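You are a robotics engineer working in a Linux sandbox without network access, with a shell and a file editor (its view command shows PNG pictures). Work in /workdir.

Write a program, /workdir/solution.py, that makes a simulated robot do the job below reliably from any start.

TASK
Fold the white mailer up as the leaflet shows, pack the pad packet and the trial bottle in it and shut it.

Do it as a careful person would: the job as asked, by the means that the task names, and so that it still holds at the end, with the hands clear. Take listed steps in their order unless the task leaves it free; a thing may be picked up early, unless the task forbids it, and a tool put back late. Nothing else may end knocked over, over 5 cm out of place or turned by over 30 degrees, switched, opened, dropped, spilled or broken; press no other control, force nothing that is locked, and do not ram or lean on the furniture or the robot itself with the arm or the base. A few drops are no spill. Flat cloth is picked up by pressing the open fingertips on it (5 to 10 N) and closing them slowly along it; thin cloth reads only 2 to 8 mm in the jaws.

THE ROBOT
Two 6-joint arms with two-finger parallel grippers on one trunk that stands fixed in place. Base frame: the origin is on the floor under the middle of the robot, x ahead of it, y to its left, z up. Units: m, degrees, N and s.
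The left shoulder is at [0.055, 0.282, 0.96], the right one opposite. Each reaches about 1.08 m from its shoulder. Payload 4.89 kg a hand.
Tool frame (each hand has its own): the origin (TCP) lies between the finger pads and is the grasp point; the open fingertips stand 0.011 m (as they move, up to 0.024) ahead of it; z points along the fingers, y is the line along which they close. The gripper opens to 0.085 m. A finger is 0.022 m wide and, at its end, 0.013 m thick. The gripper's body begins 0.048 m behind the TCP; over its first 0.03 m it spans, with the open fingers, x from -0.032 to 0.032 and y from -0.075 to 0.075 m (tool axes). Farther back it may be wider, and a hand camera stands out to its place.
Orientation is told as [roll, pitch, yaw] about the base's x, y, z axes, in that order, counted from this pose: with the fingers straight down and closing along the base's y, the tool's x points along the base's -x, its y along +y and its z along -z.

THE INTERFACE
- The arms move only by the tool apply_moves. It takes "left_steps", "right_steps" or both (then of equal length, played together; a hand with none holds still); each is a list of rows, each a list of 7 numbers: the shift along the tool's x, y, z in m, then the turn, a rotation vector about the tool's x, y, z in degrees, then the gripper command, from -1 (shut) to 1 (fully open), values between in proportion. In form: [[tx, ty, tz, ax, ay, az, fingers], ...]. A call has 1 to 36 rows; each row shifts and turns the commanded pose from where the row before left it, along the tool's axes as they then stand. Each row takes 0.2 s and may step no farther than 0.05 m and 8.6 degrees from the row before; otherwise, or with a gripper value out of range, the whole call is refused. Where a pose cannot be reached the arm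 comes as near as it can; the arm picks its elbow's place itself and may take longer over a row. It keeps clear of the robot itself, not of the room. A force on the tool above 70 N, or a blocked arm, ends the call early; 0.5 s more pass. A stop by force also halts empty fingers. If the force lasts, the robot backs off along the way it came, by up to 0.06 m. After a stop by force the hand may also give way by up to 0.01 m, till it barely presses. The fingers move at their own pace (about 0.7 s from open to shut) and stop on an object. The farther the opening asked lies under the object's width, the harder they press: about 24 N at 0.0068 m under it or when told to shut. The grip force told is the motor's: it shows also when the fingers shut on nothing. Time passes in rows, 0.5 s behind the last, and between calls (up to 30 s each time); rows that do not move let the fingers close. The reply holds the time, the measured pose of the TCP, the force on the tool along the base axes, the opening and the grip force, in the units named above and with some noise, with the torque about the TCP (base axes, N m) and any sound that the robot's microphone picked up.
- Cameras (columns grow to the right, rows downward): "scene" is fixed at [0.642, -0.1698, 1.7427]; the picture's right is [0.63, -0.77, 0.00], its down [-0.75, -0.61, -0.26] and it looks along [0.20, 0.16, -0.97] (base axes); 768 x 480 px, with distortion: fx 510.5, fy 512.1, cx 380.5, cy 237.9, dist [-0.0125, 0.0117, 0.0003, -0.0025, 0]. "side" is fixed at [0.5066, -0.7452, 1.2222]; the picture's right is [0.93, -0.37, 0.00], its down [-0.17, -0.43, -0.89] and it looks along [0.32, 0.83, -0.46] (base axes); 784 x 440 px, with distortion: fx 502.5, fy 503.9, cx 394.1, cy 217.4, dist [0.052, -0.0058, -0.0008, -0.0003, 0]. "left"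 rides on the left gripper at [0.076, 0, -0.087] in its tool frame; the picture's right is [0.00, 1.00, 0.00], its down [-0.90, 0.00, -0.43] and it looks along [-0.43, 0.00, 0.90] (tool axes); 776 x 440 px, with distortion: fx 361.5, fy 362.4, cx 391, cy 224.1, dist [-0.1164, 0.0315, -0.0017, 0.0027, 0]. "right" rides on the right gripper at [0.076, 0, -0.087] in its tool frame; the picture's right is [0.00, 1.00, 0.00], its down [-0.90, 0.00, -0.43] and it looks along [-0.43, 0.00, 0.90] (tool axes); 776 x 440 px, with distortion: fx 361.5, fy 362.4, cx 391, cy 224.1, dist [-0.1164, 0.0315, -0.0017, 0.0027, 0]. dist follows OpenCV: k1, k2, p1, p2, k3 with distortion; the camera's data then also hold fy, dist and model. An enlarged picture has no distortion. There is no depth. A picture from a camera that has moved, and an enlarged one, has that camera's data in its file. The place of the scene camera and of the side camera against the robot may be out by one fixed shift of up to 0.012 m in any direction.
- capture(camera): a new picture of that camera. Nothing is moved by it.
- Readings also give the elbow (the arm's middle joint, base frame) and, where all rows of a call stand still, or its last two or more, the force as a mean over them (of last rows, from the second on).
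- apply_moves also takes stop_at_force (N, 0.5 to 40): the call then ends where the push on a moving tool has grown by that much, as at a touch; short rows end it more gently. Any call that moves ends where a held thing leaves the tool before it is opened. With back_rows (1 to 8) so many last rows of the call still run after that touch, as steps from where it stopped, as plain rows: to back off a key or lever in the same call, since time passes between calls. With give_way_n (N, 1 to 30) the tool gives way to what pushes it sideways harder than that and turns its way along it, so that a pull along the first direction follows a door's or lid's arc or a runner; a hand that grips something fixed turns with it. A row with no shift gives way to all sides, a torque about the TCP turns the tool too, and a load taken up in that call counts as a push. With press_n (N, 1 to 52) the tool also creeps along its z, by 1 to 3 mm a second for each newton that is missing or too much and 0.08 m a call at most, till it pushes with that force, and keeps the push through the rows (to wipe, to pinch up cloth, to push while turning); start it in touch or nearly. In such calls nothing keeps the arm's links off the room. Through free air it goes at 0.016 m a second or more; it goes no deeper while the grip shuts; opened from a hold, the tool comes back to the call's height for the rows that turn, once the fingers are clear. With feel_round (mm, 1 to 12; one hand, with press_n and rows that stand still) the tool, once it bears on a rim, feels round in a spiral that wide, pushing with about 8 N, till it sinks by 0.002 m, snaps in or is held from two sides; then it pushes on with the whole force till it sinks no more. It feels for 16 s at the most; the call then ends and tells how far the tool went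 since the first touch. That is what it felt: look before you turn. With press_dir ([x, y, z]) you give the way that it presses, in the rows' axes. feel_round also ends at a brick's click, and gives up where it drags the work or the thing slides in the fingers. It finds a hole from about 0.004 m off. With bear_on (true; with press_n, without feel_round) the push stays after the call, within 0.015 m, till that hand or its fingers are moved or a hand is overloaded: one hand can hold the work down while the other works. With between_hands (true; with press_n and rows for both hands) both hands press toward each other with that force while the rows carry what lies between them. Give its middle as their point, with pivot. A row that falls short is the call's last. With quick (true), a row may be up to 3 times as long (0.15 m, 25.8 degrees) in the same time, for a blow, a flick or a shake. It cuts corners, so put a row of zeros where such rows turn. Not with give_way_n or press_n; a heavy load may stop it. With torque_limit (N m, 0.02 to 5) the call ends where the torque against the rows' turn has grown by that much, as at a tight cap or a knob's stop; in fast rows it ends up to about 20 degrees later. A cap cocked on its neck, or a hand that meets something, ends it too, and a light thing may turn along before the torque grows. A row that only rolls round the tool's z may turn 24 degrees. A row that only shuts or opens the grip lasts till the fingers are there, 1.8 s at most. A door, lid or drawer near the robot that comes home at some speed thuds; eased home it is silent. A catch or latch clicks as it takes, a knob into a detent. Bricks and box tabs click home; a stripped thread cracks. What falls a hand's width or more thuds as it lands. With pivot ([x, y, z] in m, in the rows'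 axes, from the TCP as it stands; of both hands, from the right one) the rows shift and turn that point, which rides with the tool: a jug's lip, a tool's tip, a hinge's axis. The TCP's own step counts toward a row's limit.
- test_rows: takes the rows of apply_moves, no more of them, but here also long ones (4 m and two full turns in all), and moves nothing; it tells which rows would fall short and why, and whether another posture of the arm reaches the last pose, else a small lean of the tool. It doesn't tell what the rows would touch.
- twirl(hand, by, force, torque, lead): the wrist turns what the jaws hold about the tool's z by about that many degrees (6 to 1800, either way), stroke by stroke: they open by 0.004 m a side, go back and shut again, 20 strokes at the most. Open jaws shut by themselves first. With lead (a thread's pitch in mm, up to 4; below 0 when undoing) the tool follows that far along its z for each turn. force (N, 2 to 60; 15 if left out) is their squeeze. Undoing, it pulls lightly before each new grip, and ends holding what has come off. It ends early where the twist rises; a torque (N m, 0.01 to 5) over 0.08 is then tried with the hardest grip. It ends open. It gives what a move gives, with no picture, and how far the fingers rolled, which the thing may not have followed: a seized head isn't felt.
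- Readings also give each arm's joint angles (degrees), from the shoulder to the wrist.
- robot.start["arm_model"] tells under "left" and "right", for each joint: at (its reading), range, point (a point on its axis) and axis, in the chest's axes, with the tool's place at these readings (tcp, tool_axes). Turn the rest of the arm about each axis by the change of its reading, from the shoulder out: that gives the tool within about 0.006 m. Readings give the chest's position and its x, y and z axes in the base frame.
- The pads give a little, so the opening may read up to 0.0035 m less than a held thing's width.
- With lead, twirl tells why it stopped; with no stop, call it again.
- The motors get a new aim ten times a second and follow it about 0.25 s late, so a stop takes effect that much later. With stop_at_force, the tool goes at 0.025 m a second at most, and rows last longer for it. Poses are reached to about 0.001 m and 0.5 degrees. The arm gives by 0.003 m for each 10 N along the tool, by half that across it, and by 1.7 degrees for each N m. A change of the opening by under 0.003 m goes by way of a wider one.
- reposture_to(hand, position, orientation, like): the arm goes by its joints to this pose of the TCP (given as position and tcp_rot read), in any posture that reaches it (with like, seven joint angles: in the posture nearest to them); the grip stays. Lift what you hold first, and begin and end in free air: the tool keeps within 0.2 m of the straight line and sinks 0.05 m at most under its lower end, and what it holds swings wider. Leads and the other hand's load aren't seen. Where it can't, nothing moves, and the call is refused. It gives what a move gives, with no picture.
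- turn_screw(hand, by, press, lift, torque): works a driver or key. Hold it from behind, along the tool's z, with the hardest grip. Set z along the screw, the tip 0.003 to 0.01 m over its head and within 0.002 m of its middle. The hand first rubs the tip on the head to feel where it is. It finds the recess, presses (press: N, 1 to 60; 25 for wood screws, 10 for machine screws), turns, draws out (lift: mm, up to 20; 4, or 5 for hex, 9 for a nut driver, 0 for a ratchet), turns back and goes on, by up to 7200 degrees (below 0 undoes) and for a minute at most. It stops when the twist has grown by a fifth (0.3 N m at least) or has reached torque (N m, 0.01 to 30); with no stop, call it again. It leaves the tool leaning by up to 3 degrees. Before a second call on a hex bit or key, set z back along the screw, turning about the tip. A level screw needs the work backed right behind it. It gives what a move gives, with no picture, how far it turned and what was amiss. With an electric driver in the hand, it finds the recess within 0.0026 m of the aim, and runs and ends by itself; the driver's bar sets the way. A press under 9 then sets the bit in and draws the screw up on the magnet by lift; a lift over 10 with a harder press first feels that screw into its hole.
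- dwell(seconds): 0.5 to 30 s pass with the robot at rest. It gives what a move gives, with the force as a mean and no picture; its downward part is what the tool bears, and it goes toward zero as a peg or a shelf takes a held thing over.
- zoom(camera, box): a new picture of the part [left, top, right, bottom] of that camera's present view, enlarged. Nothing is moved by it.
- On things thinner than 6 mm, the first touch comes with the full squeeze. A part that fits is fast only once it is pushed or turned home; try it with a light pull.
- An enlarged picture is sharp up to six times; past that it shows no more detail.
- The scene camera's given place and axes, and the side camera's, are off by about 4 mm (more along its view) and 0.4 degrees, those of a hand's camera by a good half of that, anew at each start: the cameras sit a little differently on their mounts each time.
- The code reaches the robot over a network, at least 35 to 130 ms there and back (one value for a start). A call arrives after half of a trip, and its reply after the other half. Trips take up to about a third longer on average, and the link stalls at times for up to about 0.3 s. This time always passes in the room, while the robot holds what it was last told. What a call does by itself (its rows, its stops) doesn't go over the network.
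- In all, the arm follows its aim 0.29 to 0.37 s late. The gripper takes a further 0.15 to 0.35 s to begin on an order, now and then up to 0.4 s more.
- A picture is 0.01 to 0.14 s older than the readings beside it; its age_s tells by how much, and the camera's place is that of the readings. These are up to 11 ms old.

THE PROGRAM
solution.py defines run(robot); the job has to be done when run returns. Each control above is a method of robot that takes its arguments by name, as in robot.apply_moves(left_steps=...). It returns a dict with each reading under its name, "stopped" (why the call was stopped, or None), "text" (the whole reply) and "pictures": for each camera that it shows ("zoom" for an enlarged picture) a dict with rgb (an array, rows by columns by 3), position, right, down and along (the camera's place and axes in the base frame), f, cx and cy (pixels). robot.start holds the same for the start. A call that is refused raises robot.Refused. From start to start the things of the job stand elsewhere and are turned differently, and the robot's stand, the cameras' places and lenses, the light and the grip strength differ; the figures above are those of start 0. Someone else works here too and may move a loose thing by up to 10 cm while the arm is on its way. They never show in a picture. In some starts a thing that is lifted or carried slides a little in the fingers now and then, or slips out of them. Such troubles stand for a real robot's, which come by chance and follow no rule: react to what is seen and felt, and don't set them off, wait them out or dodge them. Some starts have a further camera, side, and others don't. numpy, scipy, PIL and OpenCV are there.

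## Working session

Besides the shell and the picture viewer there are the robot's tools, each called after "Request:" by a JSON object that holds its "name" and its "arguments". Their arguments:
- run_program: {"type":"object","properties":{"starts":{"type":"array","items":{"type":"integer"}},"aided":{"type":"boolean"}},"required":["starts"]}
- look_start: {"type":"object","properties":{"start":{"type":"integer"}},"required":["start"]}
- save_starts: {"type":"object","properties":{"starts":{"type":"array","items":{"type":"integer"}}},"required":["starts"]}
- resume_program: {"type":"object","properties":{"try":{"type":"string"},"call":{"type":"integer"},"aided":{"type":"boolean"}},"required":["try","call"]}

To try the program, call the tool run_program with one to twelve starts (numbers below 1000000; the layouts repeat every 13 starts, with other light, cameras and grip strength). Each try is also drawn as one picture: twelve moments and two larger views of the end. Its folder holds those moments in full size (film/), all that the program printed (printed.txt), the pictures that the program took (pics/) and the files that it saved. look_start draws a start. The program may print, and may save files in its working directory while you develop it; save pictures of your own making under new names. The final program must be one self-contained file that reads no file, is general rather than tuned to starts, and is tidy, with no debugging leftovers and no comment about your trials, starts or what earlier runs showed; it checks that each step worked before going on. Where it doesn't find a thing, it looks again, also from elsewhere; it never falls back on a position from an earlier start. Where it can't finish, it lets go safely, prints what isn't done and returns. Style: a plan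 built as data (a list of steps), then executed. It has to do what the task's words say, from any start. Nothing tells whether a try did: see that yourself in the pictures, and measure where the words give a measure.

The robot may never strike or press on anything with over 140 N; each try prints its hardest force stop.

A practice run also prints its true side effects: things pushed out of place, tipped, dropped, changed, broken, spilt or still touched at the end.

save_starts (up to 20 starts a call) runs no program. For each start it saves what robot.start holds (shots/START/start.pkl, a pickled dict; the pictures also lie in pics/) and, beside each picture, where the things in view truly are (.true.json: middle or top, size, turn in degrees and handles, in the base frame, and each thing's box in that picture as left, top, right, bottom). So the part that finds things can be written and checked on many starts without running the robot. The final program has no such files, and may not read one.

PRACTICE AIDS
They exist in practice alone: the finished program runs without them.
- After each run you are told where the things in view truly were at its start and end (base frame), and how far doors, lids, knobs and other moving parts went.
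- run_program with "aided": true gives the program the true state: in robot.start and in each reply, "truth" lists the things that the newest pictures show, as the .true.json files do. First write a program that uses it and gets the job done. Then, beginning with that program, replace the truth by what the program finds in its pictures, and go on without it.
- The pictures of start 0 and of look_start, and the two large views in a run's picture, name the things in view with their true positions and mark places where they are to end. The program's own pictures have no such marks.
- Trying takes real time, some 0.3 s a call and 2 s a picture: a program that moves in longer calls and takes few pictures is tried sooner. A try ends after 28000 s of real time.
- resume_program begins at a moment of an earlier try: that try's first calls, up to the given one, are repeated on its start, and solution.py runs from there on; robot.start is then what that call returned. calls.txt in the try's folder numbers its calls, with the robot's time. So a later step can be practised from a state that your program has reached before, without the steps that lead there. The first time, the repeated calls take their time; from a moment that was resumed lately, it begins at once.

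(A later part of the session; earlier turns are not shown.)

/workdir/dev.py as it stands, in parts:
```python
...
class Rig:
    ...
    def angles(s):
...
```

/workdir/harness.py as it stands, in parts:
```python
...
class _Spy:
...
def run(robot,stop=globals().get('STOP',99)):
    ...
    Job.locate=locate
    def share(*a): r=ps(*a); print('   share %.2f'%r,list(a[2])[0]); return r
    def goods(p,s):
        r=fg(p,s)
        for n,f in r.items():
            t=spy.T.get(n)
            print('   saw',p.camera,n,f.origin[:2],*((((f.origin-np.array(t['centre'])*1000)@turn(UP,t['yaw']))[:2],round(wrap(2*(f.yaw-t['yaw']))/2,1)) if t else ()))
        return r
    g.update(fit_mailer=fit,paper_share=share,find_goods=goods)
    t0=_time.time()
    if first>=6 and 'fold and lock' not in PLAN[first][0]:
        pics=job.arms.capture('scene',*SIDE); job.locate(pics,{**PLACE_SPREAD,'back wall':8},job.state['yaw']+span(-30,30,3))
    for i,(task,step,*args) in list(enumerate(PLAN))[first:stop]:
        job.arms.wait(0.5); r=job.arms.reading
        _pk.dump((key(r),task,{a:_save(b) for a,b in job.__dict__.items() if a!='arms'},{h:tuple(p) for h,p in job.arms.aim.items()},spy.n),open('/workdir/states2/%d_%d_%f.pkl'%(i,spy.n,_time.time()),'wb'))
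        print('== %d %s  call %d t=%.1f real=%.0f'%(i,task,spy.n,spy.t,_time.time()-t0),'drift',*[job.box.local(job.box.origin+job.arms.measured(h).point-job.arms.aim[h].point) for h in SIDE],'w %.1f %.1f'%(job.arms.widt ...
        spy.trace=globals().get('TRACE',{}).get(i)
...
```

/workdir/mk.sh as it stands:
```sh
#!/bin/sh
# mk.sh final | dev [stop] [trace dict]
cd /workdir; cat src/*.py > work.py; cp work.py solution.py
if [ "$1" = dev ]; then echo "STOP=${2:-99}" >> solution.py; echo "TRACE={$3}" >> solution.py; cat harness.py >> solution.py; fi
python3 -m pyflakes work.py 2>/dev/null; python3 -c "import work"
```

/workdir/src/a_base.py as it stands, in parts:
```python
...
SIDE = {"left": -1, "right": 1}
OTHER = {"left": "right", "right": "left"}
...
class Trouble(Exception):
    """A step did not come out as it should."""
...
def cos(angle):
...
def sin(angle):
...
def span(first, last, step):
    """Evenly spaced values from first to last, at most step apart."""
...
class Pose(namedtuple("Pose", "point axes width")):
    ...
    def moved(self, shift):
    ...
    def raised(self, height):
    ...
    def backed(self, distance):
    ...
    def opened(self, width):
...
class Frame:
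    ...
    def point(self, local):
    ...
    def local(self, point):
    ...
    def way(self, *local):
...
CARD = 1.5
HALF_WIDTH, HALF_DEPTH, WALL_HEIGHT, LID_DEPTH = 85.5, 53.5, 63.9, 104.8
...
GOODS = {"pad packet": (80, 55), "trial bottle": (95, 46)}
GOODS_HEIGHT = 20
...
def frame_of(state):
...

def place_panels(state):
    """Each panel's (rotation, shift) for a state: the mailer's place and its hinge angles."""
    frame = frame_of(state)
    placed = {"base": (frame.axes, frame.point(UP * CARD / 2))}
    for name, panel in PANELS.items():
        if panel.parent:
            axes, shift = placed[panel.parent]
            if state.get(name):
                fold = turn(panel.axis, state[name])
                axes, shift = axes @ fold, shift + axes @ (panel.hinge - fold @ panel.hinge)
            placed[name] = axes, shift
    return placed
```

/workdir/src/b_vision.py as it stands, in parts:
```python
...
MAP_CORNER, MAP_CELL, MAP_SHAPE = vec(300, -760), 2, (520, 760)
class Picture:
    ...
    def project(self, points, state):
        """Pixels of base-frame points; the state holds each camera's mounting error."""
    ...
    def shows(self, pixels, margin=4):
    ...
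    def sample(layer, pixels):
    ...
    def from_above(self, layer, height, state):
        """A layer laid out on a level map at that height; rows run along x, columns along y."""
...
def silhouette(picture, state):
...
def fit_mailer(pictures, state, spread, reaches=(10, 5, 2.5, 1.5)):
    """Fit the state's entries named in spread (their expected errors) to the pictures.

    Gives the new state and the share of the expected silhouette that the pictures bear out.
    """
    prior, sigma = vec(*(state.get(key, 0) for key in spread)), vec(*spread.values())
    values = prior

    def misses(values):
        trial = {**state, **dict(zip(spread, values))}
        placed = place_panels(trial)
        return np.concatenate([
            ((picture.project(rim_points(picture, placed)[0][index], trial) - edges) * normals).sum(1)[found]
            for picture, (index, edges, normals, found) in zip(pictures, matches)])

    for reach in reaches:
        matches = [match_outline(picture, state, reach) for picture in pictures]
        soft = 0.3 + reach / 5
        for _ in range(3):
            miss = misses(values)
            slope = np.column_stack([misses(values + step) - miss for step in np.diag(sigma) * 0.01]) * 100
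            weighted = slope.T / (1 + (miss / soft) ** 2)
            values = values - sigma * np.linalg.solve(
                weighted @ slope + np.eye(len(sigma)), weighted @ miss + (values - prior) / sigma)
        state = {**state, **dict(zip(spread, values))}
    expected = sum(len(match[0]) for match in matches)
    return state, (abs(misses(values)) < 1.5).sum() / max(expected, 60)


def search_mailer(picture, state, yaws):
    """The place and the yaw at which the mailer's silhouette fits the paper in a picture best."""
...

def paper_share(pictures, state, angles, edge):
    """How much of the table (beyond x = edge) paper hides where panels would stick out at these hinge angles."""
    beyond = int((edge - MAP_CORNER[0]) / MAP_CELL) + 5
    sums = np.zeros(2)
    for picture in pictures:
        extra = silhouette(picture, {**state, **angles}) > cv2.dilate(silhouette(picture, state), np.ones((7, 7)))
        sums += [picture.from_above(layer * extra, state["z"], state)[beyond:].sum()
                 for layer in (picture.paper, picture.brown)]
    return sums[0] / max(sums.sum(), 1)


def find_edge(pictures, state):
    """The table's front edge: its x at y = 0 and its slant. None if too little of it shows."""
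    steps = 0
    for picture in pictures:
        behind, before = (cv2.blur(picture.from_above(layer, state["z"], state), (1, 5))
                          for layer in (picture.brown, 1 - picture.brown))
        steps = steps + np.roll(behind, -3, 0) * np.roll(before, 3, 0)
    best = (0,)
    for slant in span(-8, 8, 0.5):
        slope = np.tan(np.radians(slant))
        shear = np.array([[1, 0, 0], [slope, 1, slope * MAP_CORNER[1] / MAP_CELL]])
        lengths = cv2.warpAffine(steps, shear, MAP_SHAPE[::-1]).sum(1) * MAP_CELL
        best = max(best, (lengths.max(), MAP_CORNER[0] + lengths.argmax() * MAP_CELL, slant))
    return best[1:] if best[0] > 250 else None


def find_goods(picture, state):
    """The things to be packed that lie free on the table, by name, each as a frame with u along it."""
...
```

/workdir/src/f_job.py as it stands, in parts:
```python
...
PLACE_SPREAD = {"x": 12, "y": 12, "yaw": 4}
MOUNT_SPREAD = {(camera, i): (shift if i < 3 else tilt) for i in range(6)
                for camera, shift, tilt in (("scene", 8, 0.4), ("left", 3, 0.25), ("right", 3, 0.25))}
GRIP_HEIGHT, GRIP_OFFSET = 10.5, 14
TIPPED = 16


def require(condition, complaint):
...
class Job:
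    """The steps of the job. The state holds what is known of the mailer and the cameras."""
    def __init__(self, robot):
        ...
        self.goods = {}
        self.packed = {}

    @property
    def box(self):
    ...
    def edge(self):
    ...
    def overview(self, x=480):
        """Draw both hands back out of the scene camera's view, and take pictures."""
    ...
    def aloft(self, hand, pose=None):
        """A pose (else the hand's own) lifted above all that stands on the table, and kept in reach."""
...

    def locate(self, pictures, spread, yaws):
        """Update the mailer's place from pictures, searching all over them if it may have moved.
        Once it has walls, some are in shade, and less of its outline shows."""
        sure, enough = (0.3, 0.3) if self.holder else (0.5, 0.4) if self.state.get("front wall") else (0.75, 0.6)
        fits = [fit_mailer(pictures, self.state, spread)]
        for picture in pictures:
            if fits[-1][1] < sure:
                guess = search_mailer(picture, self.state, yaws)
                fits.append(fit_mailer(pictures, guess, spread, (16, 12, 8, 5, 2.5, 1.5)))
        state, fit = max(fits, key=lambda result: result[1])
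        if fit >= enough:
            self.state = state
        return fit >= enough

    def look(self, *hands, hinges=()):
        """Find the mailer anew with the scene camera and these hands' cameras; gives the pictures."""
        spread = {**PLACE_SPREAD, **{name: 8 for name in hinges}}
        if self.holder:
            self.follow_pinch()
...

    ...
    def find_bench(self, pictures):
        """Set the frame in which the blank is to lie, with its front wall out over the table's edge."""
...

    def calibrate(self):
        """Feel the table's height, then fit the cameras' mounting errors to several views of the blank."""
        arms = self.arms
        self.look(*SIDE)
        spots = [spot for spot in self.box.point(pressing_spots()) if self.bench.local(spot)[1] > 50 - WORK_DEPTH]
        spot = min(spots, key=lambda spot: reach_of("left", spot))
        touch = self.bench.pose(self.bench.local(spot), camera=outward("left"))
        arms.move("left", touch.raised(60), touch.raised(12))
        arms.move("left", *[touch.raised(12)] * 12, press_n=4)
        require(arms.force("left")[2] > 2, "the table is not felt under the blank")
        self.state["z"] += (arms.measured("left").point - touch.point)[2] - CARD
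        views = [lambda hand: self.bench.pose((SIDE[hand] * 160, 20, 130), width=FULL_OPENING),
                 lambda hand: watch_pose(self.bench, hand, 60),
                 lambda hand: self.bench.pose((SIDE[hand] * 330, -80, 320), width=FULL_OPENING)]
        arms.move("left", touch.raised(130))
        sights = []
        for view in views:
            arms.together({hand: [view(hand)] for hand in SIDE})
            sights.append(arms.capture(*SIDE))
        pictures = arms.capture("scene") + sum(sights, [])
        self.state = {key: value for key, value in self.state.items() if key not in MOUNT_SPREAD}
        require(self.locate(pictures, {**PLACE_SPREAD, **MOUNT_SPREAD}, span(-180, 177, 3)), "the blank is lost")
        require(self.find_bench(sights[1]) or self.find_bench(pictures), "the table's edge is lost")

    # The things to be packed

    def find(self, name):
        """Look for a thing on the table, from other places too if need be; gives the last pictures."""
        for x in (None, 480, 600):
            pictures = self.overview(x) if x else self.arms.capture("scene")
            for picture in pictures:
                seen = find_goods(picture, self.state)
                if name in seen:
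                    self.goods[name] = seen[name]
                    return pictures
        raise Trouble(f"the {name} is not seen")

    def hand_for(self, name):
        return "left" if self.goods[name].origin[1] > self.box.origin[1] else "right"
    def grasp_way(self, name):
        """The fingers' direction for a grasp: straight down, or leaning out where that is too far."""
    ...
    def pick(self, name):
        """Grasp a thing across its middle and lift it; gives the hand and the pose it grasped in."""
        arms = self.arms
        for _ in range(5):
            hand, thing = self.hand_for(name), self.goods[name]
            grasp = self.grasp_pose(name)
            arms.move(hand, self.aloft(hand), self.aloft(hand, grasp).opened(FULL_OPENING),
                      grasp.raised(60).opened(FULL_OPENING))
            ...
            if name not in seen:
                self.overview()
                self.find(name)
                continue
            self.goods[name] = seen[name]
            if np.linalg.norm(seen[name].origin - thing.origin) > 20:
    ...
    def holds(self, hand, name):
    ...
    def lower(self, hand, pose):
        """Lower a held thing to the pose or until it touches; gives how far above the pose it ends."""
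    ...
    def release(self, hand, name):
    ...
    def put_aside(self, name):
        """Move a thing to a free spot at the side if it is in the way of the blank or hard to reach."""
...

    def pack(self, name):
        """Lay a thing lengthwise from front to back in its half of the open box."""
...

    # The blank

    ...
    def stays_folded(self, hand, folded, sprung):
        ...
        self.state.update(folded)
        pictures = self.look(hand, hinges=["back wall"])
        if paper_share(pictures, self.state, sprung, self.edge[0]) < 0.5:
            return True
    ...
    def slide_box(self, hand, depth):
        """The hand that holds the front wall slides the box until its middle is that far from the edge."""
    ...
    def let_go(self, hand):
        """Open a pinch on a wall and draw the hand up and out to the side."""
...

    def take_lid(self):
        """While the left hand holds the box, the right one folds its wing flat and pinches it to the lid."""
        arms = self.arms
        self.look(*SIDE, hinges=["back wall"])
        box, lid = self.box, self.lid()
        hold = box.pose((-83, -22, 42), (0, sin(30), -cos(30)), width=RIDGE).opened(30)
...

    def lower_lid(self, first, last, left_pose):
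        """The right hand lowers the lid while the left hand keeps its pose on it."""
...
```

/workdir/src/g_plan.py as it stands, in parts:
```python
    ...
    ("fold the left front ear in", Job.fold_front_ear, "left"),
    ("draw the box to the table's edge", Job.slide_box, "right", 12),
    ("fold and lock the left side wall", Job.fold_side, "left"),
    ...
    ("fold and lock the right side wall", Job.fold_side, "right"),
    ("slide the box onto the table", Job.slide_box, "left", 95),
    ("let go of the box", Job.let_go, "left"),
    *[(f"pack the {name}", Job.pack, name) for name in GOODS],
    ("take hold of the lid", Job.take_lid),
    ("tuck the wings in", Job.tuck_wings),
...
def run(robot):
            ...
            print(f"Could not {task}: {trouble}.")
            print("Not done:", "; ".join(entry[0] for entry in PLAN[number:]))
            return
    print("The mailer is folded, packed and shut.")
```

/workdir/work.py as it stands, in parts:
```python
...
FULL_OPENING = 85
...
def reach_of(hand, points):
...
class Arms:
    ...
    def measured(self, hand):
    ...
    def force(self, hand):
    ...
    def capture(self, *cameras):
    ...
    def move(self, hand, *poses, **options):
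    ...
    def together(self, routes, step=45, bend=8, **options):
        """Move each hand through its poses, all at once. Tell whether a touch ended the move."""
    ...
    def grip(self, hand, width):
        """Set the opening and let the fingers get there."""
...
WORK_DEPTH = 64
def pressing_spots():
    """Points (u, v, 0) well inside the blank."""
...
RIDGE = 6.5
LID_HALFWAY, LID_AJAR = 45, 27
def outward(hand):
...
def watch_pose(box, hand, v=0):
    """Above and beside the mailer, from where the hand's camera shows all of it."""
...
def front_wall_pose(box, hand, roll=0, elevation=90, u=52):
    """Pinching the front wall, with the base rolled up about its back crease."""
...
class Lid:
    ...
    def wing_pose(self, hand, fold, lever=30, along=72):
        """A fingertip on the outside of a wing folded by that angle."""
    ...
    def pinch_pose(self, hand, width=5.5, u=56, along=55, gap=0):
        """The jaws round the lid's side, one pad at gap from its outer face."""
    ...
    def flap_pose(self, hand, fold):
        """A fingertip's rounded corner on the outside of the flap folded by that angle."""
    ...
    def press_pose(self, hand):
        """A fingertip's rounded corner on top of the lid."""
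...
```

```bash
cd /workdir; python3 - <<'E'
p='src/b_vision.py'; s=open(p).read()
a=s.index('def paper_share'); b=s.index('def find_edge')
s=s[:a]+'''def paper_share(picture, state, angles, edge):
    """How much of the table (beyond x = edge) paper hides where panels would stick out at these hinge angles."""
    extra = silhouette(picture, {**state, **angles}) > cv2.dilate(silhouette(picture, state), np.ones((7, 7)))
    beyond = int((edge - MAP_CORNER[0]) / MAP_CELL) + 5
    paper, table = (picture.from_above(layer * extra, state["z"], state)[beyond:].sum()
                    for layer in (picture.paper, picture.brown))
    return paper / max(paper + table, 1)


def detail_inside(picture, state, hand):
    """How much fine detail shows in that hand's half of the open box. Its bare floor has next to none."""
    spots = [(SIDE[hand] * u, v, GOODS_HEIGHT) for u in span(12, 60, 2) for v in span(-36, 36, 2)]
    detail = abs(picture.light / cv2.GaussianBlur(picture.light + 1e-3, (0, 0), 4) - 1)
    return picture.sample(detail, picture.project(frame_of(state).point(spots), state)).mean()


'''+s[b:]
open(p,'w').write(s)

p='src/f_job.py'; s=open(p).read()
def sub(a,b,new):
    global s
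    i=s.index(a); j=s.index(b,i) if b else len(s); s=s[:i]+new+s[j:]
s=s.replace("        self.packed = {}\n","")
sub('    def locate','    def look','''    def locate(self, pictures, spread, yaws):
        """Update the mailer's place from pictures, also trying other places in case it has moved.
        Once it has walls, some are in shade or hidden by a hand, and less of its outline shows."""
        if self.holder:
            sure, enough = 0.6, 0.2
            guesses = ({**self.state, "y": self.state["y"] + slide} for slide in (-15, 15, -35, 35))
        else:
            sure, enough = (0.6, 0.35) if self.state.get("front wall") else (0.75, 0.6)
            guesses = (search_mailer(picture, self.state, yaws) for picture in pictures)
        fits = [fit_mailer(pictures, self.state, spread)]
        while fits[-1][1] < sure and (guess := next(guesses, None)):
            fits.append(fit_mailer(pictures, guess, spread, (16, 12, 8, 5, 2.5, 1.5)))
        state, fit = max(fits, key=lambda result: result[1])
        if fit >= enough:
            self.state = state
        return fit >= enough

''')
sub('    def calibrate','    # The things to be packed','''    def calibrate(self):
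        """Feel the table's height, then fit the cameras' mounting errors to several views of the blank.
        That counts only if the blank has lain still meanwhile."""
        arms = self.arms
        views = [lambda hand: self.bench.pose((SIDE[hand] * 160, 20, 130), width=FULL_OPENING),
                 lambda hand: self.bench.pose((SIDE[hand] * 330, -80, 320), width=FULL_OPENING),
                 lambda hand: watch_pose(self.bench, hand, 60)]
        for _ in range(3):
            self.look(*SIDE)
            self.feel_table()
            before, pictures = self.state, []
            for view in views:
                arms.together({hand: [view(hand)] for hand in SIDE})
                pictures += arms.capture(*SIDE) + (arms.capture("scene") if view is views[1] else [])
            self.state = {key: value for key, value in before.items() if key not in MOUNT_SPREAD}
            if self.locate(pictures, {**PLACE_SPREAD, **MOUNT_SPREAD}, [self.state["yaw"]]):
                latest = fit_mailer(pictures[-2:], self.state, PLACE_SPREAD)[0]
                if shift_between(before, self.state) < 8 and shift_between(latest, self.state) < 3:
                    require(self.find_bench(pictures[-2:]) or self.find_bench(pictures), "the table's edge is lost")
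                    return
            self.state = before
        raise Trouble("the views of the blank do not agree")

    def feel_table(self):
        """Set the table's height by a light touch on the blank."""
        arms = self.arms
        spots = [spot for spot in self.box.point(pressing_spots()) if self.bench.local(spot)[1] > 50 - WORK_DEPTH]
        spot = min(spots, key=lambda spot: reach_of("left", spot))
        touch = self.bench.pose(self.bench.local(spot), camera=outward("left"))
        arms.move("left", touch.raised(60), touch.raised(12))
        arms.move("left", *[touch.raised(12)] * 12, press_n=4)
        require(arms.force("left")[2] > 2, "the table is not felt under the blank")
        self.state["z"] += (arms.measured("left").point - touch.point)[2] - CARD
        arms.move("left", touch.raised(130))

''')
sub('    def find(self','    def hand_for','''    def find(self, name):
        """Look for a thing on the table, from other places too if need be; gives the pictures that show it."""
        for x in (480, 600):
            pictures = self.overview(x)
            for picture in pictures:
                seen = find_goods(picture, self.state)
                if name in seen:
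                    self.goods[name] = seen[name]
                    return pictures
        return None

''')
s=s.replace('''                self.overview()
                self.find(name)
                continue
''','''                require(self.find(name), f"the {name} is not seen")
                continue
''')
s=s.replace('''        for _ in range(3):
            pictures = self.overview()
            self.find(name)
''','''        for _ in range(5):
            pictures = self.find(name)
            require(pictures, f"the {name} is not seen")
''')
sub('    def pack','    # The blank','''    def filled_halves(self):
        """The halves of the open box in which something lies, each named by the hand on its side."""
        _, *pictures = self.look(*SIDE, hinges=["back wall"])
        return [OTHER[picture.camera] for picture in pictures
                if detail_inside(picture, self.state, OTHER[picture.camera]) > 0.055]

    def pack(self, name):
        """Carry a thing into the open box until it is seen there, or has gone from the table into it."""
        before = filled = self.filled_halves()
        for attempt in range(6):
            if not self.find(name):
                require(attempt and filled, f"the {name} is not seen")
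                return
            if self.grasp_way(name)[2] > -1:
                self.put_aside(name)
            self.carry_in(name, filled)
            filled = self.filled_halves()
            if len(filled) > len(before):
                return
        raise Trouble(f"the {name} does not go into the box")

    def carry_in(self, name, filled):
        """Lay a thing from front to back in a free half of the box. If it catches, put it back on the table."""
        arms, width = self.arms, GOODS[name][1]
        hand, grasp = self.pick(name)
        s = SIDE[OTHER[hand] if filled == [hand] else hand]
        tip = (s * (61 - width / 2), 3 - GRIP_OFFSET, CARD + GRIP_HEIGHT + width / 2 * sin(9))

        def over_box(height, aside=0):
            pose = self.box.pose(tip, (s * sin(9), 0, -cos(9)), width=width).opened(0)
            return pose.moved(self.box.way(SIDE[hand] * aside, 0, height))

        arms.move(hand, grasp.raised(30).opened(0), over_box(30, 220), step=30)
        self.look(OTHER[hand], hinges=["back wall"])
        if self.holds(hand, name):
            arms.move(hand, over_box(72, 190), over_box(72), step=30)
            if self.holds(hand, name) and self.lower(hand, over_box(0)) < GOODS_HEIGHT + 5:
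                self.release(hand, name)
                return
            arms.move(hand, over_box(72), over_box(72, 190), step=30)
        if self.holds(hand, name):
            arms.move(hand, grasp.raised(30).opened(0), step=30)
            self.lower(hand, grasp)
        self.release(hand, name)

''')
s=s.replace('''        pictures = self.look(hand, hinges=["back wall"])
        if paper_share(pictures, self.state, sprung, self.edge[0]) < 0.5:''','''        _, picture = self.look(hand, hinges=["back wall"])
        if paper_share(picture, self.state, sprung, self.edge[0]) < 0.5:''')
s=s.replace('''    def take_lid(self):
        """While the left hand holds the box, the right one folds its wing flat and pinches it to the lid."""
        arms = self.arms
        self.look(*SIDE, hinges=["back wall"])
''','@@')
sub('@@','    def lower_lid','''    def steady_box(self):
        """The left hand takes hold of the left side wall."""
        arms = self.arms
        for _ in range(3):
            self.look(*SIDE, hinges=["back wall"])
            hold = self.box.pose((-83, -22, 42), (0, sin(30), -cos(30)), width=RIDGE).opened(30)
            arms.move("left", hold.backed(60).moved(self.box.way(-100, -20, 70)), hold.backed(45))
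            if not arms.move("left", hold, step=5, stop_at_force=6) and 4 < arms.grip("left", 2) < 10:
                return
            self.let_go("left")
        raise Trouble("the left side wall is not grasped")

    def take_lid(self):
        """The right hand folds its wing flat and pinches it to the lid; then the left hand is free."""
        arms = self.arms
        for _ in range(3):
            self.look("right", hinges=["back wall"])
            lid = self.lid()
            sweep = [lid.wing_pose("right", fold, 36, 62) for fold in (*span(-25, 115, 10), *span(115, 55, 12))]
            ready = lid.pinch_pose("right", 36, 125, 90, 6)
            arms.move("right", sweep[0].backed(90))
            arms.move("right", *sweep, sweep[-1].backed(60), step=20)
            arms.move("right", ready)
            arms.move("right", lid.pinch_pose("right", 36, 70, 62, 3), lid.pinch_pose("right", 36), step=10)
            arms.move("right", *[lid.pinch_pose("right", width) for width in (30, 24, 18, 13, 9, 5.5)])
            if 3 < arms.grip("right", 0) < 8:
                self.let_go("left")
                return
            arms.grip("right", 36)
            arms.move("right", ready, ready.backed(60), step=15)
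        raise Trouble("the lid and its right wing are not grasped")

''')
sub('    def lower_lid',None,'''    def swing_lid(self, first, last, left_pose=None):
        """The right hand swings the lid, while the left hand keeps its pose on it if it has one."""
        lids = [self.lid(angle) for angle in span(first, last, 3)]
        routes = {"right": [lid.pinch_pose("right").opened(0) for lid in lids]}
        if left_pose:
            routes["left"] = [left_pose(lid) for lid in lids]
        self.arms.together(routes)
        require(3 < self.arms.width("right") < 8, "the lid has slipped out of the fingers")

    def is_tucked(self, angle, tucked, sprung):
        """Look from above, with the lid raised by angle, that a flap of it does not stand out as sprung."""
        self.arms.move("left", self.aloft("left"), self.box.pose((-25, 0, 255), camera=outward("left"), width=60))
        self.state.update({"lid": 180 - angle - self.state["back wall"], "right wing": 90, **tucked})
        return paper_share(*self.arms.capture("left"), self.state, sprung, self.edge[0]) < 0.5

    def tuck_wings(self):
        """Hold the left wing folded in until the lowered lid has both wings inside the side walls."""
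        arms, lid = self.arms, self.lid()
        sweep = [lid.wing_pose("left", fold) for fold in span(-25, 100, 10)]
        for _ in range(3):
            arms.move("left", sweep[0].backed(70))
            arms.move("left", *sweep, step=20)
            self.swing_lid(lid.angle, LID_HALFWAY, lambda lid: lid.wing_pose("left", 100))
            arms.move("left", *[arms.aim["left"].backed(distance) for distance in (7, 14, 20, 80)])
            if self.is_tucked(LID_HALFWAY, {"left wing": 88}, {"left wing": 55}):
                return
            arms.move("left", watch_pose(self.box, "left"))
            self.swing_lid(LID_HALFWAY, lid.angle)
        raise Trouble("the left wing does not go in")

    def tuck_flap(self):
        """Hold the flap folded under until the lowered lid has it inside the front wall."""
        arms, lid = self.arms, self.lid(LID_HALFWAY)
        sweep = [lid.flap_pose("left", fold) for fold in span(-15, 120, 8)]
        free = self.lid(LID_AJAR).flap_pose("left", 85)
        for _ in range(3):
            arms.move("left", sweep[0].raised(50))
            arms.move("left", *sweep, step=15)
            self.swing_lid(LID_HALFWAY, LID_AJAR, lambda lid: lid.flap_pose("left", 120))
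            arms.move("left", free, free.raised(60), step=12)
            if self.is_tucked(LID_AJAR, {"flap": 103}, {"flap": 65}):
                return
            self.swing_lid(LID_AJAR, LID_HALFWAY)
        raise Trouble("the flap does not go in")

    def press_lid(self):
        """The left hand takes the lid over from the right one and presses it down."""
        arms, lid = self.arms, self.lid(LID_AJAR)
        arms.move("left", lid.press_pose("left").raised(25))
        arms.move("left", lid.press_pose("left"), step=6)
        loose = lid.pinch_pose("right", 11, gap=1.5)
        arms.move("right", *[loose] * 3, loose.backed(50), step=6)
        arms.move("right", loose.backed(120))
        for angle in (LID_AJAR, 20, 20):
            presses = [self.lid(angle).press_pose("left") for angle in span(angle, -3, 3)]
            arms.move("left", presses[0])
            arms.move("left", *presses, stop_at_force=12)
            arms.move("left", arms.aim["left"].raised(100))
            if self.is_shut():
                return
        raise Trouble("the lid does not stay down")

    def is_shut(self):
        """Look that the lid lies down and that none of its flaps stands out."""
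        self.state.update({"back wall": 90, "lid": 90, "flap": 90})
        _, *pictures = self.look(*SIDE)
        return all(paper_share(picture, self.state, sprung, self.edge[0]) < 0.5 for picture in pictures
                   for sprung in ({"lid": 70}, {"flap": 30}, {f"{picture.camera} wing": 0}))

    def square_up(self):
        """Press the front and the back wall toward each other, which seats the lid."""
        arms = self.arms

        def finger(hand, v):
            s = SIDE[hand]
            return self.box.pose((0, s * v, 52), (-s * 0.5, 0, -1), (0, s, 0))

        for _ in range(3):
            arms.together({hand: [finger(hand, 85).backed(170), finger(hand, 85).raised(30)] for hand in SIDE})
            blocked = arms.together({hand: [finger(hand, 85)] for hand in SIDE}, step=5, stop_at_force=6)
            if not blocked:
                arms.together({"left": [finger("left", 65.5)], "right": [finger("right", 72)]}, step=4)
                arms.move("right", finger("right", 62), step=2)
                arms.together({hand: [finger(hand, 85)] for hand in SIDE})
            arms.together({hand: [finger(hand, 85).backed(200)] for hand in SIDE})
            require(self.is_shut(), "the lid has come up")
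            if not blocked:
                return
        raise Trouble("the box is not where it was seen")

    def withdraw(self):
        self.overview()

    def give_up(self):
        """Put down whatever is held, and take the hands away."""
        arms, holder = self.arms, self.holder
        for hand in SIDE:
            if hand != holder:
                if arms.aim[hand].width == 0 and arms.width(hand) > 30:
                    self.lower(hand, arms.aim[hand].raised(self.state["z"] - arms.aim[hand].point[2]))
                arms.grip(hand, min(arms.width(hand) + 15, FULL_OPENING))
                arms.move(hand, arms.aim[hand].backed(80), step=15)
        if holder:
            arms.move(holder, front_wall_pose(self.box, holder).raised(2), step=6, bend=2)
            self.slide_box(holder, STANDING_DEPTH)
            self.let_go(holder)
        self.withdraw()


''')
s=s.replace("TIPPED = 16\n","TIPPED = 16\nTIPPING_DEPTH, STANDING_DEPTH = 12, 95\n")
open(p,'w').write(s)

p='src/a_base.py'; s=open(p).read()
s=s.replace('''def place_panels''','''def shift_between(a, b):
    """How far a side wall's crease lies apart in two states, at most."""
    creases = [(-HALF_WIDTH, 0, 0), (HALF_WIDTH, 0, 0)]
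    return np.linalg.norm(frame_of(a).point(creases) - frame_of(b).point(creases), axis=1).max()


def place_panels''')
open(p,'w').write(s)

p='src/g_plan.py'; s=open(p).read()
s=s.replace('"right", 12)','"right", TIPPING_DEPTH)').replace('"left", 95)','"left", STANDING_DEPTH)')
s=s.replace('''    ("take hold of the lid"''','''    ("steady the box", Job.steady_box),
    ("take hold of the lid"''')
s=s.replace('''PLAN[number:]))
            return
''','''PLAN[number:]))
            try:
                job.give_up()
            except (Trouble, robot.Refused) as trouble:
                print(f"Could not take the hands away: {trouble}.")
            return
''')
open(p,'w').write(s)
p='harness.py'; s=open(p).read()
s=s.replace("    g.update(fit_mailer","    di=detail_inside\n    def det(*a): r=di(*a); print('   detail %.3f'%r,a[2]); return r\n    g.update(detail_inside=det,fit_mailer")
s=s.replace("print('   share %.2f'%r,list(a[2])[0])","print('   share %.2f'%r,a[0].camera,list(a[2])[0])")
open(p,'w').write(s)
E
grep -n "GOODS_HEIGHT" src/a_base.py; ./mk.sh dev 99
```

```text
113:GOODS_HEIGHT = 20
```

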